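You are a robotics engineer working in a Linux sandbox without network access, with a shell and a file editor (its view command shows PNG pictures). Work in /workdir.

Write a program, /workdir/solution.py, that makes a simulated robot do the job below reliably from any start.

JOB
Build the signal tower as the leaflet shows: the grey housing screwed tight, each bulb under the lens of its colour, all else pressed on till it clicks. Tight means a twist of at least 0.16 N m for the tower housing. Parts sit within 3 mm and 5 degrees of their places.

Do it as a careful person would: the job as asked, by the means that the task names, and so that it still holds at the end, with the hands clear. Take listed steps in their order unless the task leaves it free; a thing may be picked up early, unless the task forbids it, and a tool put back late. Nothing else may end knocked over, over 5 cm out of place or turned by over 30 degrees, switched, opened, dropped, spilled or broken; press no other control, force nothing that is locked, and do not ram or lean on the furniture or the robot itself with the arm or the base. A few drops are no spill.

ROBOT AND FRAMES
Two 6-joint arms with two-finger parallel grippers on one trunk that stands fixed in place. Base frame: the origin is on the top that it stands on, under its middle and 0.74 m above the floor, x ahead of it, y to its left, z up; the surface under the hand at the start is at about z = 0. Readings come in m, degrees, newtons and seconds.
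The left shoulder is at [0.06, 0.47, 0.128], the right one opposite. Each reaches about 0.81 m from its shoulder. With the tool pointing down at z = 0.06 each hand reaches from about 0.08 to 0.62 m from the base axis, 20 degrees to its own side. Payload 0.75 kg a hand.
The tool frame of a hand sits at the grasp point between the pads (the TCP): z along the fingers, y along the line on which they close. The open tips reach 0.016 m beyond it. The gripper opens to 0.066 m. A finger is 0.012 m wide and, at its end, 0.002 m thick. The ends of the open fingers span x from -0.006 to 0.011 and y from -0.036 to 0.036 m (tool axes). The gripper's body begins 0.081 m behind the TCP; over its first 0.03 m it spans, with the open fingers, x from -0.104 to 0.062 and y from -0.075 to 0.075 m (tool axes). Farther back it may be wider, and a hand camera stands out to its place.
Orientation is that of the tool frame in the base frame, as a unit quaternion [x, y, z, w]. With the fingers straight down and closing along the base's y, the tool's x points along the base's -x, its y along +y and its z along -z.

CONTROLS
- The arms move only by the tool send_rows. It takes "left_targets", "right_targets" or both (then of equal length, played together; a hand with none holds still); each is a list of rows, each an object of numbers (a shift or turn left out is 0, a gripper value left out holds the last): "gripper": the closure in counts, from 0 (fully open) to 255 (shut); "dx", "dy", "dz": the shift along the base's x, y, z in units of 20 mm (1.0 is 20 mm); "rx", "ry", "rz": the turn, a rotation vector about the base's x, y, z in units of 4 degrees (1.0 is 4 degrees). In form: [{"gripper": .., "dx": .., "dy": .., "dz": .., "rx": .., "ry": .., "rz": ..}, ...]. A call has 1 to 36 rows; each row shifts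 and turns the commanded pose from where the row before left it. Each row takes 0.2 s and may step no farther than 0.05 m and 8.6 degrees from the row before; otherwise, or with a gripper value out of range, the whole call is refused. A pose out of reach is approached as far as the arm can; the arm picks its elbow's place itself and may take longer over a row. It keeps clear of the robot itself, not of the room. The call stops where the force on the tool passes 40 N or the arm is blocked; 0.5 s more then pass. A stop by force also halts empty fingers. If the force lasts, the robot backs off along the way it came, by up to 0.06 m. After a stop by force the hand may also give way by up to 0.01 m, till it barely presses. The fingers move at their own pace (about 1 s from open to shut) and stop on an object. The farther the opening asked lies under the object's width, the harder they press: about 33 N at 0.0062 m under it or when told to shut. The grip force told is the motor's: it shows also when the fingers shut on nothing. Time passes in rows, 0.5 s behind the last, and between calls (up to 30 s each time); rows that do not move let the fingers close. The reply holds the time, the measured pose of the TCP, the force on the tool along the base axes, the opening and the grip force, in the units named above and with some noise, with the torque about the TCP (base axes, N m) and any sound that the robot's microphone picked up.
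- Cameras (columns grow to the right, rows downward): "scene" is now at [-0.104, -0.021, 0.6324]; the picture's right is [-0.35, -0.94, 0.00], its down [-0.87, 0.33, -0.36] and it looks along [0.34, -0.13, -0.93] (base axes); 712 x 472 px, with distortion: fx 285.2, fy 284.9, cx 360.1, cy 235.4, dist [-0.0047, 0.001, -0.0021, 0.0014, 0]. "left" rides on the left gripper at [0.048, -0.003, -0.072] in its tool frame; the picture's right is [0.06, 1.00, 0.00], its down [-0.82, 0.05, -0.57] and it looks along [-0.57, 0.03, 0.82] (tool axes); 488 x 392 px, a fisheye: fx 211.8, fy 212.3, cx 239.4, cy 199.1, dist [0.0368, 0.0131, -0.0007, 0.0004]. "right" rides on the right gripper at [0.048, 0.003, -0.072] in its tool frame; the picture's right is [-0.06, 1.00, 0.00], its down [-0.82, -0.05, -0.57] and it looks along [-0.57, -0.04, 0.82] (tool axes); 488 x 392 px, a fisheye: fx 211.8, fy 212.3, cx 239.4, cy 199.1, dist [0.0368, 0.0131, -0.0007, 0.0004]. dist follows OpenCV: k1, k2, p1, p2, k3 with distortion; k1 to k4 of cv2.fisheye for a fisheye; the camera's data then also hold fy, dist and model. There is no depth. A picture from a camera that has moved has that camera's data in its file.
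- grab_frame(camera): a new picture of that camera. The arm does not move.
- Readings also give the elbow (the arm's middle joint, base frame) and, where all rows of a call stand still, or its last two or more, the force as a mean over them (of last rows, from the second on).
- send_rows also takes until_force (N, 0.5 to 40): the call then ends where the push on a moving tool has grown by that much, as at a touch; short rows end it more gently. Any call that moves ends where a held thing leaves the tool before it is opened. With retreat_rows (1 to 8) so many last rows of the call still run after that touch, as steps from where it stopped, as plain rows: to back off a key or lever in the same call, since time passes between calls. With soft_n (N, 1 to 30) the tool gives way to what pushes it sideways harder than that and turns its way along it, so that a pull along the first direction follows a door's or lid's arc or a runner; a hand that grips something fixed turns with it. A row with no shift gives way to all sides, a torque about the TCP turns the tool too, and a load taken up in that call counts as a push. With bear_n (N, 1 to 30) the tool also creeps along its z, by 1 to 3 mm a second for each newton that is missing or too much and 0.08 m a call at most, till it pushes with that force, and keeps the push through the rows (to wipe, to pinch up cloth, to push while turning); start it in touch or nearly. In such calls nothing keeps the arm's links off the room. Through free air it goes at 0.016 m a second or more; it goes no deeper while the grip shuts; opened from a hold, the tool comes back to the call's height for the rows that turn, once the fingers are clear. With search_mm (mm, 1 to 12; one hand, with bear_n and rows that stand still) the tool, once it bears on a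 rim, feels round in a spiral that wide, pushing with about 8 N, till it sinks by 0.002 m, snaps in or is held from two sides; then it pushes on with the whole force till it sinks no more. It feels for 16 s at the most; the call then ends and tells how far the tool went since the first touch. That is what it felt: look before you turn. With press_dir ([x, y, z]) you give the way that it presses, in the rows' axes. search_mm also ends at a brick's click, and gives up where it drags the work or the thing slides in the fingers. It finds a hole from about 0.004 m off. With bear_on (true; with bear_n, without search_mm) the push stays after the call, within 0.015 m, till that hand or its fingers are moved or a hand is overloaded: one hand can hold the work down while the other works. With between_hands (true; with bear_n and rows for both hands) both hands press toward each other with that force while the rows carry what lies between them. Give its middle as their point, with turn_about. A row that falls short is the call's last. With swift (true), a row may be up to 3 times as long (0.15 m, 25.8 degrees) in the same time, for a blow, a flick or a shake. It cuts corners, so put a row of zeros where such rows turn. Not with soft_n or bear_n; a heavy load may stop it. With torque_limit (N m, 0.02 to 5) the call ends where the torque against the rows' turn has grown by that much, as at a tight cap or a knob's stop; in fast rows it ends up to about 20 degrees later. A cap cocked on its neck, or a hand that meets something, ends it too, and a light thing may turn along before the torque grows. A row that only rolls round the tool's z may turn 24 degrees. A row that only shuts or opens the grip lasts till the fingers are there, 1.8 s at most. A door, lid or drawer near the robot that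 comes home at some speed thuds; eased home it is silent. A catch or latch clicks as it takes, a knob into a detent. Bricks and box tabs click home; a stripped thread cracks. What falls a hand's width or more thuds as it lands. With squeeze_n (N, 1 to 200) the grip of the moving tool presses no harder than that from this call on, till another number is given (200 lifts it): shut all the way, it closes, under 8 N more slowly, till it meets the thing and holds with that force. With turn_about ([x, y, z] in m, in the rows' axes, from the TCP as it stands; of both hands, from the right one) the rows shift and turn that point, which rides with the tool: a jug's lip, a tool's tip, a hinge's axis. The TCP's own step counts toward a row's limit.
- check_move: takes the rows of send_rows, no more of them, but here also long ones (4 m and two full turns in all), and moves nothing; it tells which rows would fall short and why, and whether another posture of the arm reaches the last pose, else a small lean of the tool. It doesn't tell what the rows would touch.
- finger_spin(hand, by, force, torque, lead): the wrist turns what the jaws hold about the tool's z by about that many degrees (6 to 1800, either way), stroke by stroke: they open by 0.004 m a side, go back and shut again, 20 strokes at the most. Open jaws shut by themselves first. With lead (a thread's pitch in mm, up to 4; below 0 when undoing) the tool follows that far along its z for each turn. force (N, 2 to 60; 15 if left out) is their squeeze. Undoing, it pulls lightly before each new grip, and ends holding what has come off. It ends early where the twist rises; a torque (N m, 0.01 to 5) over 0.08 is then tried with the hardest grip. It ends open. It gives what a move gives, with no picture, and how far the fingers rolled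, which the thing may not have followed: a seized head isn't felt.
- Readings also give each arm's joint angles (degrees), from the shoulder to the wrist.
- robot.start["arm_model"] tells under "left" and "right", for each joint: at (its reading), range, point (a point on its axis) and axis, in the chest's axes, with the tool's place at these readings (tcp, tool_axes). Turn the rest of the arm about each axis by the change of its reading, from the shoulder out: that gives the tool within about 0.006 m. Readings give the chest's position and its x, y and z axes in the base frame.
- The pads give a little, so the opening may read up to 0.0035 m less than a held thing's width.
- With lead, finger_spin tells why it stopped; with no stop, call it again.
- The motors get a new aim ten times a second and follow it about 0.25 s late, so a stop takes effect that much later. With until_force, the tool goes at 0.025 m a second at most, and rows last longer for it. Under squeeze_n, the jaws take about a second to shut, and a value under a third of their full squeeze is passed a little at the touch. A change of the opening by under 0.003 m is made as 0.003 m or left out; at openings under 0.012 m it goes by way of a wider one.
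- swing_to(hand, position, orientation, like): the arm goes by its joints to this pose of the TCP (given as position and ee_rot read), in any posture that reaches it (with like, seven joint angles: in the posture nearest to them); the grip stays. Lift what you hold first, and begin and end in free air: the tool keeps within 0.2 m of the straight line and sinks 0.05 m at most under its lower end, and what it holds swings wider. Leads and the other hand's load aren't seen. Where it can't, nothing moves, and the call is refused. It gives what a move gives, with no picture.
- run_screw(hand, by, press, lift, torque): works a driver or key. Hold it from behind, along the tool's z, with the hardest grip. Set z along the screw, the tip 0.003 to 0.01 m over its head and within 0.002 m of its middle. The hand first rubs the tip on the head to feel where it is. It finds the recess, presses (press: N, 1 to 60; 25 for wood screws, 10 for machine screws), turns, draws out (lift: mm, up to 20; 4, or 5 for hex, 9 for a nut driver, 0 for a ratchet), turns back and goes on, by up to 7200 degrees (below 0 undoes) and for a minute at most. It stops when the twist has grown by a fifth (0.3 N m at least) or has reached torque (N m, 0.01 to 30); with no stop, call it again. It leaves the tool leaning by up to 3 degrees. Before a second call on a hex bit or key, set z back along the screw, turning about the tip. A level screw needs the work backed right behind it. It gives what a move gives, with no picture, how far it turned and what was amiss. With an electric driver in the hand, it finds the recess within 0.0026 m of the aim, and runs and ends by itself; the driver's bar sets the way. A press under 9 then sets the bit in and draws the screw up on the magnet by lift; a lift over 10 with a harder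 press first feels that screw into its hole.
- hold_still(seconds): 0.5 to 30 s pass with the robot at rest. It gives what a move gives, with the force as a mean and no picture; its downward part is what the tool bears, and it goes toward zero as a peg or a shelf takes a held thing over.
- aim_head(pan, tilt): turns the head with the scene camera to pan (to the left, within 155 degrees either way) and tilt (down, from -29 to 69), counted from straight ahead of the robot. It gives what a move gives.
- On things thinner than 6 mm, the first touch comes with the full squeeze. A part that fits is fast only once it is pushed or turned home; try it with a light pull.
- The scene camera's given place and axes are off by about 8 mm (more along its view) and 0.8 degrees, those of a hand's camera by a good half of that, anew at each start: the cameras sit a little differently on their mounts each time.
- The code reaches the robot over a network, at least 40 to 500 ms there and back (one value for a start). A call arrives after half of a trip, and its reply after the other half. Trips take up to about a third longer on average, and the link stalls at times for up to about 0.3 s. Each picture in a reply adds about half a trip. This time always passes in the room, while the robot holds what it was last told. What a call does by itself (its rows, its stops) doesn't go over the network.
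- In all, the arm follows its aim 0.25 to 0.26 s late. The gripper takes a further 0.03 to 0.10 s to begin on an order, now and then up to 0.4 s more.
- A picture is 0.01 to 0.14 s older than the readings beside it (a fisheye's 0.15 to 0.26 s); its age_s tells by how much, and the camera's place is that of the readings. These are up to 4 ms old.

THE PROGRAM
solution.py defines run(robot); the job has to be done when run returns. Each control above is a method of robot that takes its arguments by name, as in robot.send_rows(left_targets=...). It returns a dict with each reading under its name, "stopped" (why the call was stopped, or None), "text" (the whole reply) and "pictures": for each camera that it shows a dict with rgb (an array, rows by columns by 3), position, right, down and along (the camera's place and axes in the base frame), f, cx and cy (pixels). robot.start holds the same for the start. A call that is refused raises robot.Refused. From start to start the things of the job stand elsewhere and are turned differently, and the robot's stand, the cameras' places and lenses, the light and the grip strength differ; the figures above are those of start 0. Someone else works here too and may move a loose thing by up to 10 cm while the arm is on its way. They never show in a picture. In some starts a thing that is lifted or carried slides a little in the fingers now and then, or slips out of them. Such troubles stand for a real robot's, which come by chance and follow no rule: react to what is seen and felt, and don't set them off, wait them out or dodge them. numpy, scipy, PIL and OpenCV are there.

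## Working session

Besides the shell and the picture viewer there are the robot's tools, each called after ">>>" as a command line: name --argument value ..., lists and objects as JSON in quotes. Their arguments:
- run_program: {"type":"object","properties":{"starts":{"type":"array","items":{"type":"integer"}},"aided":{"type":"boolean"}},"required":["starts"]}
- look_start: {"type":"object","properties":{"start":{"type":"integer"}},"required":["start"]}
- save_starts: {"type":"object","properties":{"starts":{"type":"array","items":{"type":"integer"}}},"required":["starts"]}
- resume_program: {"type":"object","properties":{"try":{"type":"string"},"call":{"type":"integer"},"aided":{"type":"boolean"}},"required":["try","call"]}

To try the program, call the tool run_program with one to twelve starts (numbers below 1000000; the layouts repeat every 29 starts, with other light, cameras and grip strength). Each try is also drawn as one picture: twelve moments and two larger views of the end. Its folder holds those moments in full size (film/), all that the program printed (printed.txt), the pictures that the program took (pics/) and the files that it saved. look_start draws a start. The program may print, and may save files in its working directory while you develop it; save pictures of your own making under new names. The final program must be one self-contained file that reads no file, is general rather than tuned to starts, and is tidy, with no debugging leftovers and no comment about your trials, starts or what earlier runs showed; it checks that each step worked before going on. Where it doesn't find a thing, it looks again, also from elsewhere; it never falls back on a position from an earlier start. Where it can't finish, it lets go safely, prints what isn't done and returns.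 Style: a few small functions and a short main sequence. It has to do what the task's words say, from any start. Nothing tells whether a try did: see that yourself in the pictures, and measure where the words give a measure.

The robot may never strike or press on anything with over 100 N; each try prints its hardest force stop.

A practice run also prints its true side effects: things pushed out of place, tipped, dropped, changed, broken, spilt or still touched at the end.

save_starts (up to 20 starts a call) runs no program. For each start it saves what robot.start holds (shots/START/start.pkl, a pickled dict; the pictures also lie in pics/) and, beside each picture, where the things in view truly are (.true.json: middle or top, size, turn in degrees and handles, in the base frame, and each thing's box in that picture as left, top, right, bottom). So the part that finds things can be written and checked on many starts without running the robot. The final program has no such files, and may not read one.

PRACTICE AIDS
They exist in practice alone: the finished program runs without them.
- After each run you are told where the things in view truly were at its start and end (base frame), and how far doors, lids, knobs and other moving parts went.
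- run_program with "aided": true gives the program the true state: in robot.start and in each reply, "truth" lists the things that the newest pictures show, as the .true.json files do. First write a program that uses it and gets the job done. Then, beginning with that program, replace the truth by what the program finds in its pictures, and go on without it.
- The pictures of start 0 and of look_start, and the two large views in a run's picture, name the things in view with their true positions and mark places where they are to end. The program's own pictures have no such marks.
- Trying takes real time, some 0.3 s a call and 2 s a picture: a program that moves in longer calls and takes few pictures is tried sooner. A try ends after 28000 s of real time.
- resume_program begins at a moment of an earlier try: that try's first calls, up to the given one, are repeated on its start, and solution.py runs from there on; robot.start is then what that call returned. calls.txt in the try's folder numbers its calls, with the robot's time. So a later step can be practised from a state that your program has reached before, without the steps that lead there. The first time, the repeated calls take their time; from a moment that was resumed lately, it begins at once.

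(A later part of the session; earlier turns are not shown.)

```bash
cd /workdir; ls; wc -l src/*.py dev/*.py; cat mk.sh
```

```text
__pycache__
dev
mk.sh
out.txt
pics
runs
shots
solution.py
src
start0
v
   170 src/a_base.py
   301 src/b_vision.py
    91 src/c_kinematics.py
   254 src/d_map.py
   139 src/e_survey.py
   220 src/f_plan.py
   207 src/g_arm.py
   159 src/h_bench.py
   321 src/i_job.py
    58 dev/an1.py
    26 dev/an2.py
    18 dev/blk.py
    16 dev/cov.py
    38 dev/cov2.py
    21 dev/cov3.py
    19 dev/e1.py
    29 dev/e2.py
    28 dev/e3.py
    21 dev/e4.py
    17 dev/e5.py
    14 dev/e6.py
    14 dev/e7.py
    19 dev/e8.py
    12 dev/e9.py
    56 dev/fing.py
    76 dev/fit0.py
    65 dev/fit1.py
    44 dev/geo.py
    23 dev/geo2.py
    20 dev/kin0.py
    55 dev/lib0.py
    17 dev/load.py
    18 dev/mont.py
     6 dev/plot.py
    13 dev/q.py
    56 dev/replay.py
    21 dev/show.py
    14 dev/snaps.py
    53 dev/t_cal.py
    21 dev/t_cover.py
    14 dev/t_crop.py
    26 dev/t_ekf.py
     3 dev/t_find.py
    14 dev/t_flip.py
    10 dev/t_gap.py
    11 dev/t_gap2.py
    12 dev/t_gap3.py
    36 dev/t_hue.py
    15 dev/t_k.py
    63 dev/t_kin.py
     8 dev/t_lag.py
    13 dev/t_leaf.py
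    33 dev/t_light.py
    10 dev/t_log.py
    17 dev/t_log2.py
    13 dev/t_log3.py
     3 dev/t_map.py
    11 dev/t_mount.py
    41 dev/t_plan.py
    23 dev/t_rand.py
    11 dev/t_raw.py
    10 dev/t_raw2.py
    35 dev/t_resid.py
    19 dev/t_slip.py
    13 dev/t_small.py
    16 dev/t_stiff.py
    23 dev/t_survey.py
    30 dev/t_tight.py
    11 dev/t_tight2.py
    16 dev/t_tight3.py
     8 dev/t_tight4.py
     4 dev/t_var.py
    17 dev/t_zoom.py
   147 dev/tail.py
    13 dev/v_false.py
    34 dev/x1.py
    13 dev/x10.py
    26 dev/x11.py
     9 dev/x11h.py
    45 dev/x2.py
    12 dev/x3.py
    16 dev/x4.py
    14 dev/x5.py
    13 dev/x6.py
    15 dev/x7.py
    14 dev/x8.py
    28 dev/x9.py
  3758 total
#!/bin/bash
cd /workdir; cat src/[a-z]_*.py "$@" > solution.py; python3 -m py_compile solution.py && wc -l solution.py
```

```bash
cd /workdir; cat src/a_base.py src/g_arm.py
```

```text
"""Builds the signal tower: housing, three bulbs under their lenses, buzzer, cover.

The head camera finds the parts. Each hand camera calibrates its own arm against the fingers and
the things on the table, and then guides every grasp and every fit. Lengths are in metres and
angles in radians, except in the tables of shapes, which are in millimetres.
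"""
import itertools
import re
from collections import Counter, namedtuple
from contextlib import suppress
from functools import cache, cached_property

import cv2
import numpy as np
from scipy.spatial.transform import Rotation

MM = 0.001
DEG = np.pi / 180
UP = np.array([0.0, 0.0, 1.0])


class Trouble(Exception):
    """A step did not work."""


class Moved(Trouble):
    """A part is not where it was last seen."""


# ---------------------------------------------------------------- geometry

def unit(v):
    return v / (np.linalg.norm(v, axis=-1, keepdims=True) + 1e-12)


def turn(vector):
    return cv2.Rodrigues(np.array(vector, float))[0]


def turn_vector(matrix):
    return Rotation.from_matrix(matrix).as_rotvec()


def wrap(angle):
    return (angle + np.pi) % (2 * np.pi) - np.pi


def bearing(v):
    return np.arctan2(v[1], v[0])


def apart(a, b):
    """Distance over the table."""
    return np.hypot(a[0] - b[0], a[1] - b[1])


def grid(*axes):
    return np.stack(np.meshgrid(*axes), -1).reshape(-1, len(axes))


class Pose:
    """A place p and the axes R; pose @ x carries a pose or points into the outer frame."""

    def __init__(self, p=(0, 0, 0), R=np.eye(3)):
        self.p, self.R = np.array(p, float), np.array(R, float)

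    def __matmul__(self, other):
        if isinstance(other, Pose):
            return Pose(self @ other.p, self.R @ other.R)
        return np.asarray(other) @ self.R.T + self.p

    @property
    def inv(self):
        return Pose(-self.p @ self.R, self.R.T)

    @property
    def axis(self):
        return self.R[:, 2]

    def moved(self, shift, rotation=(0, 0, 0)):
        return Pose(self.p + shift, turn(rotation) @ self.R)

    def step_to(self, other):
        return np.r_[other.p - self.p, turn_vector(other.R @ self.R.T)]

    def toward(self, other, share):
        step = self.step_to(other) * share
        return self.moved(step[:3], step[3:])


# ---------------------------------------------------------------- the parts

# Colours are relative to that of the table top.
COLOURS = {
    "table": (1.0, 1.0, 1.0), "red": (1.15, 0.25, 0.25), "green": (0.2, 0.7, 0.3),
    "yellow": (1.3, 0.95, 0.2), "grey": (0.52, 0.48, 0.53), "black": (0.37, 0.33, 0.35),
    "brass": (0.9, 0.6, 0.25), "white": (1.45, 1.3, 1.35), "ivory": (1.16, 1.02, 1.04),
    "steel": (1.1, 1.03, 1.08), "wood": (1.45, 1.08, 0.75),
}

# A cylinder about the part's axis or about (x, y); a ball where low equals high.
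Solid = namedtuple("Solid", "colour radius low high x y light", defaults=(0, 0, 1))


def hollow(colour, low):
    """The open underside of a part, which shows as a shaded disc."""
    return Solid(colour, 21, low - 0.1, low, light=0.6)


def module_shape(colour):
    return [Solid(colour, 25, 0.5, 39.8), Solid("black", 21, 39.8, 44.3), hollow(colour, 0.5),
            Solid("brass", 8.85, 44.9, 45), Solid("black", 6.1, 45, 45.1)]


def bulb_shape(colour):
    return [Solid("steel", 5, 0.1, 7), Solid("table", 7.95, 7, 7.2), Solid("white", 8, 7.2, 18.8),
            Solid(colour, 7.9, 18.8, 26.5), Solid(colour, 7.9, 26.5, 26.5)]


SHAPES = {
    "base": [Solid("steel", 40, 0, 7), Solid("steel", 11, 7, 22), Solid("steel", 6, 22, 30)]
            + [Solid("black", 4.8, 8, 11, 31 * np.cos(a), 31 * np.sin(a))
               for a in np.arange(3) * 120 * DEG],
    "housing": module_shape("grey"),
    "buzzer": [Solid("black", 24.9, 0.2, 25.7), Solid("black", 21, 25.7, 30.3), hollow("black", 0.2)],
    "cover": [Solid("ivory", 25, 1.5, 14.2), Solid("ivory", 23, 14.2, 16.5), Solid("white", 23, 16.5, 16.6),
              Solid("white", 25, 1.4, 1.5), Solid("white", 21, 1.3, 1.4, light=0.9)],
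}
SIGNALS = ("green", "yellow", "red")
for _colour in SIGNALS:
    SHAPES[_colour + " lens"] = module_shape(_colour)
    SHAPES[_colour + " bulb"] = bulb_shape(_colour)


def kind_of(name):
    return name.split()[-1]


def is_bulb(name):
    return kind_of(name) == "bulb"


@cache
def height_of(name):
    return max(s.high + s.radius * (s.low == s.high) for s in SHAPES[name]) * MM


@cache
def radius_of(name):
    return max(s.radius for s in SHAPES[name]) * MM


def middle_of(name, pose):
    return pose.p + pose.axis * height_of(name) / 2


def standing(place):
    return Pose([place[0], place[1], 0])


def turned_over(name, pose):
    return pose @ Pose(UP * height_of(name), np.diag([1, -1, -1]))


def lying(name, place, heading):
    """The part on its side, with its middle over place and its top end toward heading."""
    R = turn(UP * heading) @ turn([0, np.pi / 2, 0])
    return Pose([place[0], place[1], radius_of(name)] - R[:, 2] * height_of(name) / 2, R)




# ---------------------------------------------------------------- moving an arm

ROW_KEYS = ("dx", "dy", "dz", "rx", "ry", "rz")
ROW_UNITS = np.array([0.02] * 3 + [4 * DEG] * 3)
STIFFNESS = np.array([140, 265, 240, 55, 80, 15])
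SCATTER = np.array([0.08, 0.16, 0.27, 0.24, 0.18, 0.3]) * DEG
SHOULDER = np.eye(6)[1]

# How unsure are each joint's sag and friction, and the command that a stop leaves behind.
LAG_SPREAD = np.repeat([0.25 * DEG, 0.2 * DEG, 0], 6)
STOP_SPREAD = np.r_[np.zeros(12), [0.004] * 3, [1.2 * DEG] * 3]


def rows_for(step, most=8.4 * DEG):
    count = int(max(np.linalg.norm(step[:3]) / 0.048, np.linalg.norm(step[3:]) / most)) + 1
    return [dict(zip(ROW_KEYS, (step / count / ROW_UNITS).tolist())) for _ in range(count)]


def paced(hand, path, stride):
    """Joint angles along a fine path, a row apart, closer together at both ends."""
    tools = chain(hand, path)[0]
    turned = Rotation.from_matrix(tools.R[1:] @ np.swapaxes(tools.R[:-1], 1, 2)).magnitude()
    rows = np.maximum(np.linalg.norm(np.diff(tools.p, axis=0), axis=1) / stride, turned / (7.8 * DEG))
    rows = np.r_[0, np.cumsum(rows + 1e-9)]
    marks = [rows[-1]]
    if rows[-1] > 1.2:
        marks = [*np.linspace(0.5, rows[-1] - 0.6, int(rows[-1] - 1.1) + 2), rows[-1] - 0.15, rows[-1]]
    elif rows[-1] > 0.15:
        marks = [0.75 * rows[-1], rows[-1]]
    return np.array([np.interp(marks, rows, joint) for joint in path.T]).T


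class Arm:
    """Drives one arm to true poses, making up for the map's joint errors, its sag and friction."""

    def __init__(self, robot, world, hand):
        self.robot, self.world, self.hand, self.reply = robot, world, hand, robot.start
        self.trim, self.doubt = np.zeros((2, 6)), np.diag(LAG_SPREAD ** 2)
        self.heard = []
        self.resync()

    def reading(self, name):
        return np.array(self.reply[f"{self.hand}_{name}"])

    @property
    def tool(self):
        return self.world.tool(self.hand)

    @property
    def angles(self):
        return angles_for(self.hand, self.tool)

    @property
    def aims(self):
        return angles_for(self.hand, self.command) + self.angles - self.world.angles[self.hand]

    @property
    def opening(self):
        return float(self.reading("gripper_width"))

    @property
    def popped(self):
        """Whether the last sound was that of a catch letting go."""
        return self.heard[-1:] == ["pop"]

    def holds(self, name):
        return abs(self.opening - 2 * radius_of(name)) < 0.005

    def resync(self):
        angles = self.world.angles[self.hand]
        self.command = chain(self.hand, angles + joint_lag(self.hand, angles)[0])[0]
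        self.doubt += np.diag(STOP_SPREAD ** 2)
        self.bearing = 0

    def send(self, rows, **options):
        """Plays rows; gives why they were stopped, if they were."""
        for first in range(0, len(rows), 36):
            self.reply = self.robot.send_rows(**{self.hand + "_targets": rows[first:first + 36]}, **options)
            self.world.angles[self.hand] = angles_for(self.hand, tool_reading(self.reply, self.hand))
            self.heard += re.findall("snap|pop", "".join(re.findall("heard.*", self.reply["text"])))
            if self.reply["stopped"]:
                self.resync()
                return self.reply["stopped"]
        return None

    def rows_to(self, aims):
        """Rows that carry the command through the given joint aims."""
        rows = []
        for aim in aims:
            pose = chain(self.hand, self.world.reading_for(self.hand, chain(self.hand, aim)[0]))[0]
            rows += rows_for(self.command.step_to(pose))
            self.command = pose
        return rows

    def aim(self, angles, way=0):
        """The aim that brings the joints to these angles, each moving that way (-1 to 1)."""
        sag, friction = joint_lag(self.hand, angles) + self.trim
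        return angles + sag + way * friction

    def learn_lag(self, travel, way, short):
        """A Kalman filter puts what a move fell short down to sag, friction and a lost command."""
        kept = np.exp(-0.02 - np.linalg.norm(travel))
        fading = np.where(LAG_SPREAD > 0, kept, 1)
        self.doubt = np.outer(fading, fading) * self.doubt + np.diag((1 - fading ** 2) * LAG_SPREAD ** 2)
        moved = abs(way) == 1
        slopes = np.c_[np.eye(6), np.diag(way), np.linalg.inv(jacobian(self.hand, self.angles, self.tool.p))][moved]
        noise = np.eye(moved.sum()) * ((0.05 + 0.2 * (1 - kept)) * DEG) ** 2
        gain = self.doubt @ slopes.T @ np.linalg.inv(slopes @ self.doubt @ slopes.T + noise)
        change = (gain @ short[moved]).reshape(3, 6)
        self.doubt -= gain @ slopes @ self.doubt
        self.trim = np.clip(self.trim + change[:2], -0.8 * DEG, 0.8 * DEG)
        self.command = self.command.moved(*-change[2].reshape(2, 3))

    def line_to(self, tool):
        poses = [self.tool.toward(tool, share) for share in np.linspace(0, 1, 12)]
        return angles_for(self.hand, Pose([pose.p for pose in poses], [pose.R for pose in poses]))

    def aims_along(self, paths, stride):
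        steps = np.vstack([self.angles, *(paced(self.hand, path, stride) for path in paths)])
        ways = np.clip(np.diff(steps, axis=0) / (0.01 * DEG), -1, 1)
        return [self.aim(angles, way) for angles, way in zip(steps[1:], ways)], ways[-1]

    def follow(self, paths, opening=None, stride=0.034):
        """Moves along paths in free air and leaves the joints at ease."""
        start, goal = self.angles, paths[-1][-1]
        aims, way = self.aims_along(paths, stride)
        rows = self.rows_to([*aims, aims[-1], self.aim(goal)])
        if opening is not None:
            rows[0]["gripper"] = 255 * (1 - opening / OPEN)
        stopped, self.bearing = self.send(rows), 0
        short = goal - self.angles
        if stopped or abs(short).max() > 6 * DEG:
            raise Trouble(stopped or f"the {self.hand} arm fell short")
        if abs(self.reading("wrist_force")[2]) < 7:
            self.learn_lag(goal - start, way, short)

    def move(self, tool, opening=None):
        self.follow([self.line_to(tool)], opening, 0.02)

    def settle(self, tool, within):
        for _ in range(4):
            miss = self.tool.step_to(tool)
            if np.linalg.norm(miss[:3]) < within and np.linalg.norm(miss[3:]) < 1.2 * DEG:
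                return
            self.move(tool)

    def rise(self, height, opening=None):
        """Lifts the hand straight up, or by the shoulder alone where the arm is too short for that."""
        above = self.tool.moved(UP * height)
        if angles_for(self.hand, above)[2] < JOINT_LIMITS[0, 2]:
            above = self.swung_up(self.tool, height)
        self.move(above, opening)

    def grip(self, opening, squeeze=200):
        self.send([{"gripper": 255 * (1 - opening / OPEN)}], squeeze_n=squeeze)

    def roll(self, angle, first_rows=(), **options):
        """Turns the hand about its own axis."""
        step = np.r_[0, 0, 0, self.command.axis * angle]
        self.command = self.command.moved(0, step[3:])
        return self.send([*first_rows, *rows_for(step, 23 * DEG)], **options)

    def roll_limit(self, end):
        """How near to a roll of the last joint the hand gets before it meets the robot itself."""
        step = (end - self.angles[5]) / 30
        rows = rows_for(np.r_[0, 0, 0, self.command.axis * step], np.pi) * 30
        short = re.search(r"short: row (\d+)", self.robot.check_move(**{self.hand + "_targets": rows})["text"])
        return end - step * (30 - int(short[1])) - np.sign(step) * 8 * DEG if short else end

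    def levers(self, angles):
        """How far each joint lowers the grip."""
        return -jacobian(self.hand, angles, chain(self.hand, angles)[0] @ GRIP)[2]

    def swung_up(self, tool, height):
        """The pose from which the shoulder alone lowers the hand to tool."""
        angles = angles_for(self.hand, tool)
        return chain(self.hand, angles - SHOULDER * height / self.levers(angles)[1])[0]

    def nudge(self, point, target):
        """Turns a joint or two so that the shoulder will lower point onto target, if that helps.

        Every joint that turns ends a little off, so the fewer turn the better."""
        moves = jacobian(self.hand, self.angles, point)[:3]
        lowered = np.eye(3) - np.outer(moves[:, 1], UP) / moves[2, 1]
        miss, moves = lowered @ (target - point), lowered @ moves
        best = miss @ miss, np.zeros(6)
        for joints in itertools.combinations_with_replacement((0, 2, 3, 4), 2):
            used = moves * np.isin(range(6), joints)
            change = np.linalg.solve(used.T @ used + 0.03 ** 2 * np.eye(6), used.T @ miss)
            left = miss @ (miss - used @ change) + 0.5 * np.sum((used * SCATTER) ** 2)
            best = min(best, (left, change), key=lambda trial: trial[0])
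        way, goal = np.sign(best[1]), self.angles + best[1]
        if way.any():
            pulse, ease = (np.where(way, self.aim(goal, push), self.aims) for push in (way, 0))
            self.send(self.rows_to([pulse, pulse, ease]))
            self.learn_lag(best[1], way, goal - self.angles)
        return way.any()

    def press(self, force, depth=0.0):
        """The shoulder lowers the hand by depth and bears down; the other joints only brace."""
        levers = self.levers(self.angles)
        goal = self.aims + (force - self.bearing) * levers / STIFFNESS
        goal[1] = (self.aim(self.angles, np.sign(force + depth)) + force * levers / STIFFNESS)[1] + depth / levers[1]
        self.bearing = force
        return self.send(self.rows_to(np.linspace(self.aims, goal, 5 if depth else 3)[1:]))
```

```bash
cd /workdir; cat src/i_job.py
```

```text
# ---------------------------------------------------------------- handling the parts

GRASP_SPREAD = [0.7 * MM, 0.3 * MM, 0.7 * MM, 0.7 * DEG, 0.8 * DEG, 0.7 * DEG]
# How far over its seat a part meets the rim of what it goes into.
RIMS = {"housing": 0.008, "bulb": 0.0065, "lens": 0.0045, "buzzer": 0.0045, "cover": 0.004}
OFFSETS = np.array([[0, 0, 0], [0, 0, 0], [1.3, 0, 0], [-0.7, 1.1, 0], [-0.7, -1.1, 0]]) * MM
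PRESSES, FIRM_PRESSES = (8, 14, 20, 26, 32, 38), (8, 14, 20, 26, 44)
THREAD, PITCH = 0.007, 0.00175
SNUG, TIGHT = 0.25, 0.45


def spot(bench, arm, name, spread):
    """Looks at a loose part, which has to be about where it was, and the same way up."""
    world = bench.world
    from_above = spread > 0.002
    spread = flat_spread(spread, 30 * spread * (abs(world.pose(name).axis[2]) < 0.7))
    world.loosen(name, spread)
    seen = bench.look(arm)
    if from_above and bench.lost_at[name] and not is_bulb(name):
        score, pose = search(bench.view, name, turned_over(name, world.pose(name)), 12, world.parts(name))
        if score > max(0.6, seen.get(name, 0) + 0.08):
            world.put(name, on_table(bench.view, name, pose), spread)
            raise Moved(f"the {name} is the other way round")
    if name not in seen:
        bench.lose(name)
        raise Moved(f"the {name} is not where it was")


def between_pads(held):
    """Closing jaws centre a part and square it to their faces."""
    axis = unit(held.axis * [1, 0, 1])
    return Pose(held.p * [1, 0, 1], turn(np.cross(held.axis, axis)) @ held.R)


def check_hold(bench, arm, name):
    """Sees how the part sits in the fingers now."""
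    if not arm.holds(name) or name not in bench.look(arm):
        raise Trouble(f"the {name} is not in the fingers as it should be")


def fetch(bench, name, plan):
    arm, world = bench.arms[plan.hand], bench.world
    grasp = world.pose(name).inv @ plan.take
    bench.travel(arm, plan.take.moved(UP * HOVER), plan.opening)
    for height, spread, within in ((0.028, 0.005, 0.003), (0, 0.001, 0.001)):
        spot(bench, arm, name, spread)
        take = off_table(world.pose(name) @ grasp, arm.opening)
        if apart(arm.tool.p, take.p) > 0.015:
            raise Moved(f"the {name} is not where it was")
        arm.settle(take.moved(UP * height), within)
    spot(bench, arm, name, 0.0003)
    held = between_pads(arm.tool.inv @ world.pose(name))
    arm.grip(0)
    bench.taken_from[name] = world.pose(name), take
    world.put(name, held, np.zeros(6), arm.hand)
    world.loosen(name, GRASP_SPREAD, GRIP)
    arm.rise(HOVER)
    check_hold(bench, arm, name)


def tool_for(bench, name, place, like):
    """The tool pose, turned about like another, that puts the held part at place."""
    held = bench.world.local(name)
    axis = like.R @ held.axis
    R = turn(unit(np.cross(axis, place.axis)) * np.arccos(min(1, axis @ place.axis))) @ like.R
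    return Pose(place.p - R @ held.p, R)


def set_down(bench, arm, name, place, like):
    """Puts the held part on the table."""
    bench.travel(arm, like.moved(UP * HOVER))
    for height, within in ((0.012, 0.003), (0.001, 0.0015)):
        bench.look(arm)
        arm.settle(off_table(tool_for(bench, name, place, like), opening_for(name)).moved(UP * height), within)
    arm.grip(opening_for(name))
    bench.world.put(name, place, flat_spread(0.003, 0.1 * is_bulb(name)))
    arm.rise(HOVER)
    spot(bench, arm, name, 0.003)


def line_up(bench, name, plan, from_afar=True, offset=0.0):
    """Lowers the held part into its seat."""
    def over_seat(shift):
        return tool_for(bench, name, bench.seat(name), plan.leave).moved(shift)

    arm, rim = bench.arms[plan.hand], UP * RIMS[kind_of(name)] + offset
    if from_afar:
        aside = look_shift(name, plan.leave.R, plan.slant)
        bench.travel(arm, over_seat(aside + UP * RUN_IN))
        arm.move(over_seat(aside))
        check_hold(bench, arm, name)
        arm.move(over_seat(UP * lift_over_seat(name)))
    arm.settle(arm.swung_up(over_seat(rim), 0.007), 0.003)
    check_hold(bench, arm, name)
    arm.settle(arm.swung_up(over_seat(rim), 0.007), 0.003)
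    for _ in range(7):
        if not arm.nudge(bench.world.pose(name).p, bench.seat(name).p + rim):
            break
    arm.heard.clear()
    arm.press(0, bench.world.pose(name).p[2] - SEATS[name] - (THREAD - 0.0025) * (name == "housing"))


def snaps_in(bench, arm, name, attempt):
    """Presses the held part harder and harder, and eases off; gives whether it has snapped in."""
    for force in FIRM_PRESSES if attempt % 2 else PRESSES:
        on_rim = bench.world.pose(name).p[2] > SEATS[name] + RIMS[kind_of(name)] - 0.0005
        if "snap" in arm.heard or on_rim and force > PRESSES[1 + attempt // 2] or arm.press(force):
            break
    arm.press(5)
    return "snap" in arm.heard


def press_home(bench, name, plan):
    """Presses the held part on and lets go; one that stays on the rim is tried a little aside."""
    arm = bench.arms[plan.hand]
    for attempt, offset in enumerate(OFFSETS):
        line_up(bench, name, plan, attempt == 0, offset)
        if snaps_in(bench, arm, name, attempt):
            break
        arm.rise(0.01)
    else:
        raise Trouble(f"the {name} does not snap in")
    home = arm.tool
    arm.grip(opening_for(name))
    for _ in range(2):
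        if arm.popped:
            arm.settle(home, 0.0015)
            arm.grip(0)
            arm.heard.clear()
            snaps_in(bench, arm, name, 0)
            arm.grip(opening_for(name))


def twist_of(arm):
    return arm.reading("torque")[2]


def tighten(arm):
    """Turns on in small steps with the full grip; gives whether the housing came tight."""
    arm.grip(0)
    for _ in range(10):
        arm.roll(4 * DEG)
        if twist_of(arm) > TIGHT:
            return True
    return False


def regrip(arm, seated, roll, height):
    """Opens the hand and turns it back to a roll of the last joint, at a height over the seat."""
    arm.roll(roll - arm.angles[5], [{"gripper": 0}])
    goal = angles_for(arm.hand, seated.moved(UP * height))
    arm.move(chain(arm.hand, np.r_[goal[:5], roll])[0])


def screw_on(bench, name, plan):
    """Runs the housing down its thread, stroke by stroke, and tightens it."""
    arm = bench.arms[plan.hand]
    line_up(bench, name, plan)
    held = bench.world.local(name)
    if np.hypot(*held.p[:2]) > 0.0035 or np.hypot(*held.axis[:2]) > 3 * DEG:
        raise Trouble("the housing has slid out of line with the hand")
    seated = bench.seat(name) @ grip_pose(name, 0).inv
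    sector = screw_sector(arm.hand, seated, bench.posts(arm, *bench.tower))
    first, last = (arm.roll_limit(end[5]) for end in sector)
    if last - first < 40 * DEG:
        raise Trouble("there is no room to turn the housing")
    turns_made, tight = 0, False
    while not tight and turns_made < 1.5 * THREAD / PITCH:
        before = arm.angles[5]
        arm.grip(0, 14)
        snug = arm.roll(last - before, torque_limit=SNUG) or twist_of(arm) > SNUG
        turns_made += (arm.angles[5] - before) / (2 * np.pi)
        height = max(0, THREAD - PITCH * (turns_made + (last - first) / (2 * np.pi)))
        regrip(arm, seated, max(first, arm.angles[5] - 45 * DEG) if snug else first, height)
        tight = snug and tighten(arm)
    if tight and turns_made > 0.5 * THREAD / PITCH:
        arm.grip(OPEN)
        return
    for _ in range(int((turns_made + 0.5) * 2 * np.pi / (last - first)) + 1):
        regrip(arm, seated, last, THREAD / 2)
        arm.grip(0)
        arm.roll(first - last)
    raise Trouble("the housing does not take the thread")


def sits_on_tower(bench, arm, name):
    """Looks whether the part is on top of the tower, from elsewhere too if need be."""
    bench.world.put_on_base(name, SEATS[name])
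    for seen in itertools.chain([bench.look(arm)], bench.looks_from_hand(arm, bench.seat(name).p, 3)):
        if seen.get(name, 0) > 0.55:
            return True
    bench.lose(name)
    return False


def leave_on_tower(bench, arm, name):
    """A part that was felt to go home counts as fitted, unless it then shows otherwise."""
    bench.world.put_on_base(name, SEATS[name])
    bench.tower.append(name)
    arm.rise(0.06)
    if not sits_on_tower(bench, arm, name) or bench.world.pose(name).p[2] > SEATS[name] + 0.005:
        bench.tower.remove(name)
        raise Trouble(f"the {name} does not sit in its place")


def back_off(bench, arm):
    """After a mishap: lifts the hand clear, and puts what it still holds back where it came from."""
    over_tower = apart(arm.tool.p, bench.seat("cover").p) < 0.03
    if any(map(arm.holds, bench.held_by(arm))):
        arm.grip(0)
    dropped = [name for name in bench.held_by(arm) if not arm.holds(name)]
    for name in dropped:
        bench.lose(name)
    if arm.tool.p[2] < 0.11 + SEATS.get(bench.tower[-1], 0) * over_tower:
        arm.rise(0.06, OPEN if dropped else None)
    for name in bench.held_by(arm):
        set_down(bench, arm, name, *bench.taken_from[name])
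    if dropped and over_tower:
        sits_on_tower(bench, arm, dropped[0])


def prepare(bench, name, failed):
    """Frees the hands, makes sure of where things are, and plans the part's next move."""
    for arm in bench.arms.values():
        if bench.held_by(arm):
            back_off(bench, arm)
    if name not in bench.world.holder:
        bench.find_with_hands(bench.find_with_head([name]))
    bench.notice_moves()
    return bench.plan(name, failed)


def carry_out(bench, name, plan):
    """Moves a part to the tower, or to a better place on the table."""
    arm = bench.arms[plan.hand]
    fetch(bench, name, plan)
    if plan.stage:
        set_down(bench, arm, name, plan.stage, plan.leave)
    else:
        (screw_on if name == "housing" else press_home)(bench, name, plan)
        leave_on_tower(bench, arm, name)


def add_part(bench, name):
    """Gets one part onto the tower, starting over after each mishap."""
    failed = Counter()
    for _ in range(12):
        plan = None
        try:
            plan = prepare(bench, name, failed)
            carry_out(bench, name, plan)
            failed.clear()
        except Trouble as trouble:
            print(f"Mishap: {trouble}.")
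            if plan:
                failed[plan.hand, plan.slant] += 0.3 if isinstance(trouble, Moved) else 1
            for arm in bench.arms.values():
                with suppress(Trouble):
                    back_off(bench, arm)
        if name in bench.tower:
            return
    raise Trouble(f"the {name} could not be fitted")


def press_on_top(bench):
    """Bears down on the cover with shut fingertips, so that every catch under it is right home."""
    seat = bench.seat("cover")
    choices = [(option, arm) for arm in bench.arms.values()
               for option in options(arm.hand, "cover", seat, bench.posts(arm, *bench.tower), True).values()]
    option, arm = min(choices, key=lambda choice: choice[0].cost)
    tip = min(FINGER_TIP, key=lambda corner: option.tool.R[2] @ corner)
    top = seat.p + UP * height_of("cover")
    tool = Pose(top - option.tool.R @ tip, option.tool.R)
    bench.travel(arm, tool.moved(UP * 0.05), 0)
    bench.look(arm)
    for _ in range(3):
        arm.settle(arm.swung_up(tool, 0.01), 0.002)
        arm.heard.clear()
        arm.press(0, (arm.tool @ tip)[2] - top[2])
        for force in PRESSES:
            if arm.press(force):
                break
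        arm.rise(0.05)
        if not arm.popped:
            return
    raise Trouble("a catch of the tower does not stay shut")


def check_tower(bench):
    """With the hands clear, the lenses and the cover have to show in their places."""
    bench.park(*bench.arms.values())
    seen = bench.look_from_head()
    for name in ("green lens", "yellow lens", "red lens", "cover"):
        if name not in seen and not sits_on_tower(bench, bench.nearest_arm(name), name):
            raise Trouble(f"the {name} has left its place")


def clear_hands(bench):
    """Puts down whatever is still held, and parks the arms."""
    for arm in bench.arms.values():
        with suppress(Trouble, bench.robot.Refused):
            if bench.held_by(arm):
                back_off(bench, arm)
            bench.park(arm)


def run(robot):
    bench = Bench(robot)
    try:
        bench.survey()
        for name in SEATS:
            add_part(bench, name)
        press_on_top(bench)
        check_tower(bench)
        print("The signal tower is built.")
    except (Trouble, robot.Refused) as trouble:
        missing = ", ".join(name for name in SEATS if name not in bench.tower)
        print(f"Not finished: {trouble}. Parts still to be fitted: {missing or 'none'}.")
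    clear_hands(bench)
```

```bash
cd /workdir; cat src/h_bench.py src/f_plan.py
```

```text
# ---------------------------------------------------------------- the robot at its bench

# The height of each part's foot in the finished tower, in the order of the leaflet.
SEATS = {"housing": 0.022, "green bulb": 0.06, "green lens": 0.062, "yellow bulb": 0.1,
         "yellow lens": 0.102, "red bulb": 0.14, "red lens": 0.142, "buzzer": 0.182, "cover": 0.208}
SEARCH_ORDER = ["green lens", "yellow lens", "red lens", "housing", "buzzer", "cover", "base",
                "green bulb", "yellow bulb", "red bulb"]
SEARCH_SPOTS = [(0.08, 0.17), (0.3, 0.1), (0.3, 0.3), (0.35, 0.5)]
PARK = np.array([0, -25, 110, 0, 95, 0]) * DEG


class Bench:
    """The two arms, the cameras, and what they have found out about the table."""

    def __init__(self, robot):
        self.robot, self.world = robot, Map(robot.start)
        self.arms = {hand: Arm(robot, self.world, hand) for hand in SHOULDERS}
        self.tower, self.block, self.pan = ["base"], [], None
        self.lost_at, self.taken_from = {name: [] for name in SHAPES}, {}
        self.view = self.world.view("scene", robot.start["pictures"]["scene"])
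        self.leaflet = find_leaflet(self.view)

    def other(self, arm):
        return next(other for other in self.arms.values() if other is not arm)

    def nearest_arm(self, name):
        return min(self.arms.values(), key=lambda arm: apart(SHOULDERS[arm.hand], self.world.pose(name).p))

    def held_by(self, arm):
        return [name for name, holder in self.world.holder.items() if holder == arm.hand]

    def posts(self, arm, *but):
        """All that this arm has to keep clear of, with the other arm parked."""
        posts = robot_posts() + self.block + (leaflet_posts(self.leaflet) if self.leaflet else [])
        posts += [part_post(name, pose) for name, pose in self.world.parts(*but, *self.held_by(arm))]
        posts += [[*poses[-1].p[:2], 0.13, 0, 0.05] for name, poses in self.lost_at.items()
                  if poses and name not in self.world.holder]
        centres, radii = arm_balls(self.other(arm).hand, PARK)
        return np.array(posts + [[x, y, r, z - r, z + r] for (x, y, z), r in zip(centres[0], radii)])

    def go(self, arm, goal, opening=None):
        load = [[*middle_of(name, self.world.local(name)), 1.1 * radius_of(name) + 0.005]
                for name in self.held_by(arm)]
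        corners = route(arm.hand, arm.angles, goal, self.posts(arm), max(arm.opening, opening or 0), load)
        if corners is None:
            raise Trouble(f"there is no clear way for the {arm.hand} arm")
        arm.follow([np.linspace(a, b, 40) for a, b in zip(corners, corners[1:])], opening)

    def park(self, *arms):
        for arm in arms:
            if abs(arm.angles - PARK).max() > 8 * DEG:
                self.go(arm, PARK)

    def travel(self, arm, tool, opening=None):
        self.park(self.other(arm))
        self.go(arm, angles_for(arm.hand, tool), opening)

    def look(self, arm=None):
        """Takes a picture with a hand's or the head's camera; gives how well each part matches."""
        camera = arm.hand if arm else "scene"
        picture = self.robot.grab_frame(camera=camera)["pictures"][camera]
        self.view = self.world.view(camera, picture, arm.opening if arm else OPEN)
        for name in self.held_by(arm) if arm else []:
            self.world.follow_slip(self.view, name)
        return self.world.observe(camera, self.view, bool(arm) and arm.opening > OPEN - 0.0005)

    def look_from_head(self, pan=0):
        if pan != self.pan:
            self.robot.aim_head(pan=pan, tilt=65)
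        self.pan = pan
        return self.look()

    def looks_from_hand(self, arm, target, count):
        """Looks at a place from several sides, one after the other."""
        for tool in viewpoints(arm.hand, target, self.posts(arm), count):
            self.travel(arm, tool, OPEN)
            yield self.look(arm)

    def lose(self, name):
        self.lost_at[name].append(self.world.pose(name))
        self.world.forget(name)

    def pick_out(self, names, around=None):
        """Hunts for parts in the newest picture and puts them on the map; gives those not found."""
        missing = []
        for name in names:
            score, pose = hunt(self.view, name, self.world.parts(name), self.leaflet, self.lost_at[name], around)
            if score > 0.6:
                turnable = name == "base" or abs(pose.axis[2]) < 0.7
                self.world.put(name, pose, flat_spread(0.03, 0.3 * turnable))
            else:
                missing.append(name)
        if len(missing) < len(names):
            self.world.observe(self.view.camera, self.view)
        return missing

    def place_block(self):
        posts, whole = find_block(self.view)
        if whole or not self.block:
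            self.block = posts

    def find_with_head(self, names):
        self.park(*self.arms.values())
        for pan in (0, 50, -50):
            if names:
                self.look_from_head(pan)
                names = self.pick_out(names)
            if pan == 0 and not self.block:
                self.leaflet = find_leaflet(self.view) or self.leaflet
                self.place_block()
        return names

    def find_with_hands(self, names):
        for arm in self.arms.values():
            for x, y in SEARCH_SPOTS:
                spot = np.array([x, np.copysign(y, SHOULDERS[arm.hand][1]), 0.05])
                for _ in self.looks_from_hand(arm, spot, 1) if names else ():
                    names = self.pick_out(names)
        if names:
            raise Trouble(f"the {names[0]} is nowhere to be seen")

    def survey(self):
        """Finds all parts and calibrates both arms on them."""
        for hand in self.arms:
            self.world.find_mount(hand, self.robot.start["pictures"][hand])
        missing = self.find_with_head(SEARCH_ORDER)
        self.find_with_hands([name for name in missing if name == "base"])
        missing = [name for name in missing if name != "base"]
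        for arm in self.arms.values():
            places = np.array([pose.p for _, pose in self.world.parts()])
            own = places[np.argsort(apart(places.T, SHOULDERS[arm.hand]))[:5]]
            for target in (own.mean(0), self.world.pose("base").p):
                for _ in self.looks_from_hand(arm, target, 2):
                    missing = self.pick_out(missing)
        self.find_with_hands(missing)

    def notice_moves(self):
        """Loose parts that the head's camera should show but doesn't have been moved."""
        seen = self.look_from_head()
        for name, pose in self.world.parts(*self.tower, *seen):
            if outline(self.view, name, pose, self.world.parts(name))[1] > 0.7:
                self.pick_out([name], around=pose.p)
        self.place_block()

    def seat(self, name):
        return Pose([*self.world.pose("base").p[:2], SEATS[name]])

    def plan(self, name, failed):
        arms = self.arms.items()
        plan = plan_move(name, self.world.pose(name), self.seat(name),
                         {hand: self.posts(arm, name) for hand, arm in arms},
                         {hand: self.posts(arm, name, *self.tower) for hand, arm in arms},
                         {hand: arm.angles for hand, arm in arms}, failed)
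        if plan.hand is None:
            self.lose(name)
            raise Trouble(f"no hand can get at the {name}")
        return plan


# ---------------------------------------------------------------- planning

FINGER_TIP = np.array([[8, 0, 16.2], [-1.5, 0, 15.5]]) * MM
GRIP_HEIGHTS = {"housing": 0.028, "lens": 0.025, "buzzer": 0.015, "cover": 0.0095, "bulb": 0.019}
SLANTS = np.array([0, 15, -15, 30, -30, 45, -45, 52, -52, 58, -58, 70, -70, 90, -90, 110, -110,
                   128, -128, 180])
AZIMUTHS = turns(np.arange(0, 360, 15)[:, None] * DEG * UP)
HOVER, RUN_IN = 0.075, 0.025

Option = namedtuple("Option", "cost tool opening")
Plan = namedtuple("Plan", "cost hand slant take opening leave stage")


def opening_for(name):
    return 0.03 if is_bulb(name) else OPEN


def grip_pose(name, slant):
    """A part in the tool frame, its axis slanted from the fingers by so many degrees."""
    R = turn([0, np.pi - slant * DEG, 0])
    middle = GRIP * [0.2, 1, 1] if name == "housing" and slant == 0 else GRIP
    return Pose(middle - R[:, 2] * GRIP_HEIGHTS[kind_of(name)], R)


def off_table(tool, opening):
    """Raises a tool pose till the fingertips clear the table."""
    lowest = (tool @ FINGER_TIP)[:, 2].min() - abs(tool.R[2, 1]) * opening / 2
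    return tool.moved(UP * max(0, 0.0015 - lowest))


def part_post(name, pose):
    middle, upright = middle_of(name, pose), abs(pose.axis[2]) > 0.9
    radius = radius_of(name) if upright else np.hypot(radius_of(name), height_of(name) / 2)
    if name == "base":
        return [*middle[:2], 0.03, 0, height_of(name)]
    return [*middle[:2], radius, 0, middle[2] + (height_of(name) / 2 if upright else radius_of(name))]


def lift_over_seat(name):
    """How far over its seat a part is clear of the tower, and of a bulb on it."""
    return 0.052 if kind_of(name) == "lens" else 0.03


def look_shift(name, R, slant):
    """From the seat to where the camera sees the tower past the part in the hand."""
    back = -unit(R[..., 0] * [1, 1, 0]) * np.clip(0.055 + 0.0009 * np.asarray(slant), 0.01, 0.055)[..., None]
    return back + UP * lift_over_seat(name)


def tower_stations(name, R, slant):
    """The shifts from the seat at which the hand stops on its way in."""
    aside = look_shift(name, R, slant)
    return [0, UP * lift_over_seat(name), aside, aside + UP * RUN_IN]


def clearance(hand, angles, posts, opening, load=()):
    centres, radii = arm_balls(hand, angles, opening, load)
    low, high = centres.min((0, 1)) - 0.1, centres.max((0, 1)) + 0.1
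    near = (posts[:, :2] + posts[:, 2:3] > low[:2]).all(1) & (posts[:, :2] - posts[:, 2:3] < high[:2]).all(1)
    over_table = (centres[..., 2] - radii)[:, radii > 0.012].min(1)
    return np.minimum(gap_to(posts[near], centres, radii), over_table + 0.01)


def awkwardness(hand, tools, shifts, posts, opening):
    """A cost for each tool pose with its shifted stations; infinite where one is out of bounds."""
    angles = np.array([angles_for(hand, Pose(tools.p + shift, tools.R)) for shift in shifts])
    room = joint_room(angles).min(0)
    usable = (room > 0) & (np.ptp(angles, axis=0).max(-1) < 70 * DEG)
    gap = np.zeros(len(room))
    if usable.any():
        gaps = clearance(hand, angles[:, usable].reshape(-1, 6), posts, opening)
        gap[usable] = gaps.reshape(len(shifts), -1).min(0)
    cost = 3 * np.maximum(1 - gap / 0.03, 0) ** 2 + 4 * np.maximum(1 - gap / 0.006, 0) ** 2
    cost += np.clip(1 - room / (15 * DEG), 0, 1) ** 2 + 0.1 * abs(angles[0][:, [3, 5]]).sum(-1)
    return np.where(usable & (gap > -0.002), cost, np.inf), angles[0]


def options(hand, name, pose, posts, on_tower=False, near=None, opening=None):
    """For each slant, the best tool pose in which this hand holds the part at pose."""
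    opening = opening or opening_for(name)
    grips = [grip_pose(name, slant).inv for slant in SLANTS]
    R = np.concatenate([pose.R @ AZIMUTHS @ grip.R for grip in grips])
    p = np.concatenate([pose.p + pose.R @ AZIMUTHS @ grip.p for grip in grips])
    fit = (R[:, 2, 2] < -0.5) & (abs(R[:, 2, 1]) < 0.3)
    tools, slants = Pose(p[fit], R[fit]), np.repeat(SLANTS, len(AZIMUTHS))[fit]
    if not fit.any():
        return {}
    shifts = tower_stations(name, tools.R, slants) if on_tower else [0, UP * HOVER]
    cost, angles = awkwardness(hand, tools, shifts, posts, opening)
    cost += 0.6 * (1 - tools.R[:, 2, 2] ** 2) + 20 * tools.R[:, 2, 1] ** 2
    if on_tower:
        cost += np.maximum(1 - angles[:, 2] / (70 * DEG), 0) * 2
    if near is not None:
        cost += 0.1 * abs(angles - near).max(-1)
    order = [k for k in np.argsort(-cost) if np.isfinite(cost[k])]
    return {slants[k]: Option(cost[k], Pose(tools.p[k], tools.R[k]), opening) for k in order}


def grasps(hand, name, pose, posts, near, failed):
    """The options for picking a part up; in a tight spot the jaws open less and grip it higher."""
    found = options(hand, name, pose, posts, near=near)
    higher = pose.moved(pose.axis * height_of(name) / 9)
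    for slant, tight in options(hand, name, higher, posts, near=near, opening=opening_for(name) - 0.007).items():
        if slant not in found or tight.cost + 1.2 < found[slant].cost:
            found[slant] = tight._replace(cost=tight.cost + 1.2)
    return {slant: option._replace(cost=option.cost + failed.get((hand, slant), 0))
            for slant, option in found.items()}


def screw_sector(hand, tool, posts):
    """The widest range of the last joint in which the hand turns freely at this pose."""
    angles = np.tile(angles_for(hand, tool), (67, 1))
    angles[:, 5] = np.linspace(-165, 165, 67) * DEG
    free = (clearance(hand, angles, posts, OPEN) > 0.006) & (joint_room(angles) > 0)
    edges = np.flatnonzero(np.diff(np.r_[0, free, 0])).reshape(-1, 2)
    first, last = max(edges, key=np.ptp, default=(0, 1))
    return angles[first], angles[last - 1]


def screw_options(hand, seat, posts):
    """The housing is held straight, and set on within the longest stroke, best near its middle."""
    first, last = screw_sector(hand, seat @ grip_pose("housing", 0).inv, posts)
    tools, stroke = chain(hand, np.linspace(first, last, 15)[2:-2])[0], last[5] - first[5]
    cost = awkwardness(hand, tools, tower_stations("housing", tools.R, 0), posts, OPEN)[0]
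    k = np.argmin(cost + 0.3 * np.linspace(-1, 1, len(cost)) ** 2)
    if stroke < 40 * DEG or not np.isfinite(cost[k]):
        return {}
    short_strokes, stretched = max(0, np.pi / stroke - 1), max(0, 1 - first[2] / (55 * DEG))
    return {0: Option(min(cost[k], 1) + 2 * short_strokes + 12 * stretched, Pose(tools.p[k], tools.R[k]), OPEN)}


def best_pair(takes, leaves, stage=None):
    """The cheapest hand and slant that serve at both ends; each is a dict of options by hand."""
    plans = [Plan(take.cost + leave.cost, hand, slant, take.tool, take.opening, leave.tool, stage)
             for hand in takes for slant, take in takes[hand].items() if (leave := leaves[hand].get(slant))]
    return min(plans, key=lambda plan: plan.cost, default=Plan(np.inf, *[None] * 6))


def free_spots(posts):
    """Spots well apart from each other and from all things, where a part may be put down."""
    spots = grid(np.arange(0.14, 0.43, 0.02), np.arange(-0.34, 0.35, 0.02), [0.01])
    gaps = gap_to(posts, spots[:, None], 0)
    merit = np.minimum(gaps, 0.11) - 0.1 * abs(spots[:, 1])
    chosen = []
    for k in np.argsort(-merit):
        if gaps[k] > 0.042 and all(apart(spots[k], spot) > 0.05 for spot in chosen):
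            chosen.append(spots[k])
    return chosen


def stages_at(name, pose, spot):
    """How a part may be put down on its way; one that has fallen over may have to lie once more."""
    sides = [lying(name, spot, heading) for heading in np.arange(0, 360, 30) * DEG]
    return [standing(spot)] * (not is_bulb(name)) + sides * bool(is_bulb(name) or pose.axis[2] < 0.7)


def cost_onward(stage, takes, seats):
    """The cost from a stage to the seat, or a guess at it where yet another stage is needed."""
    from_top = [take.cost for hand in takes for slant, take in takes[hand].items() if abs(slant) < 60]
    return min(best_pair(takes, seats).cost, 16 - 6 * stage.axis[2] + min(from_top, default=np.inf))


def plan_move(name, pose, seat, posts, off_tower, angles, failed):
    """How to bring a part to its seat: at once, or by way of a better pose on the table."""
    takes = {hand: grasps(hand, name, pose, posts[hand], angles[hand], failed) for hand in posts}
    seats = {hand: screw_options(hand, seat, off_tower[hand]) if name == "housing"
             else options(hand, name, seat, off_tower[hand], True) for hand in posts}
    best = best_pair(takes, seats)
    for count, spot in enumerate(free_spots(posts["left"])):
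        for stage in stages_at(name, pose, spot):
            if best.cost < 3.2 + 0.01 * count ** 2:
                return best
            there = {hand: options(hand, name, stage, posts[hand]) for hand in posts}
            first = best_pair(takes, there, stage)
            cost = first.cost + cost_onward(stage, there, seats) + 1.5
            best = min(best, first._replace(cost=cost), key=lambda plan: plan.cost)
    return best


def between(corners, step):
    legs = [np.linspace(a, b, int(abs(b - a).max() / step) + 2) for a, b in zip(corners, corners[1:])]
    return np.vstack(legs)


def route(hand, start, goal, posts, opening, load):
    """Corners of a clear way through the joints' space, or None."""
    def clear(corners):
        path = between(corners, 4 * DEG)
        from_ends = abs(path[:, None] - [start, goal]).max(-1)
        needed = np.minimum(0.026, (at_ends - 0.004 + 0.03 * from_ends).min(-1))
        return (clearance(hand, path, posts, opening, load) > needed).all()

    at_ends = clearance(hand, np.array([start, goal]), posts, opening, load)
    if clear([start, goal]):
        return [start, goal]
    random, ways = np.random.default_rng(0), []
    for size in np.linspace(0.3, 1.8, 500):
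        shares = np.sort(random.uniform(-0.2, 1.2, (2, 1)), axis=0).clip(0, 1)
        detour = (random.normal(size=(2, 6)) * [8, 6, 12, 10, 12, 10] - [0, 16, 0, 0, 0, 0]) * DEG * size
        vias = np.clip(start + shares * (goal - start) + detour, *JOINT_LIMITS)
        if clear([vias[0], vias[0]]) and clear([vias[1], vias[1]]) and clear([start, *vias, goal]):
            ways.append([start, *vias, goal])
            if len(ways) == 3:
                break
    return min(ways, key=lambda way: len(between(way, DEG)), default=None)


def viewpoints(hand, target, posts, count):
    """Tool poses, unlike each other, from which the hand's camera sees target."""
    R = np.concatenate([AZIMUTHS @ turn([0, np.pi + lean * DEG, 0]) for lean in (-35, -15, 5, 25)])
    tools = Pose(target - R @ [0.02, 0, 0.16], R)
    cost, angles = awkwardness(hand, tools, [0, UP * -0.03], posts, OPEN)
    chosen = []
    while len(chosen) < count and cost.min() < 5:
        best = cost.argmin()
        chosen.append(Pose(tools.p[best], R[best]))
        cost += 2 * np.exp(-np.linalg.norm(angles - angles[best], axis=1) ** 2)
    return chosen
```

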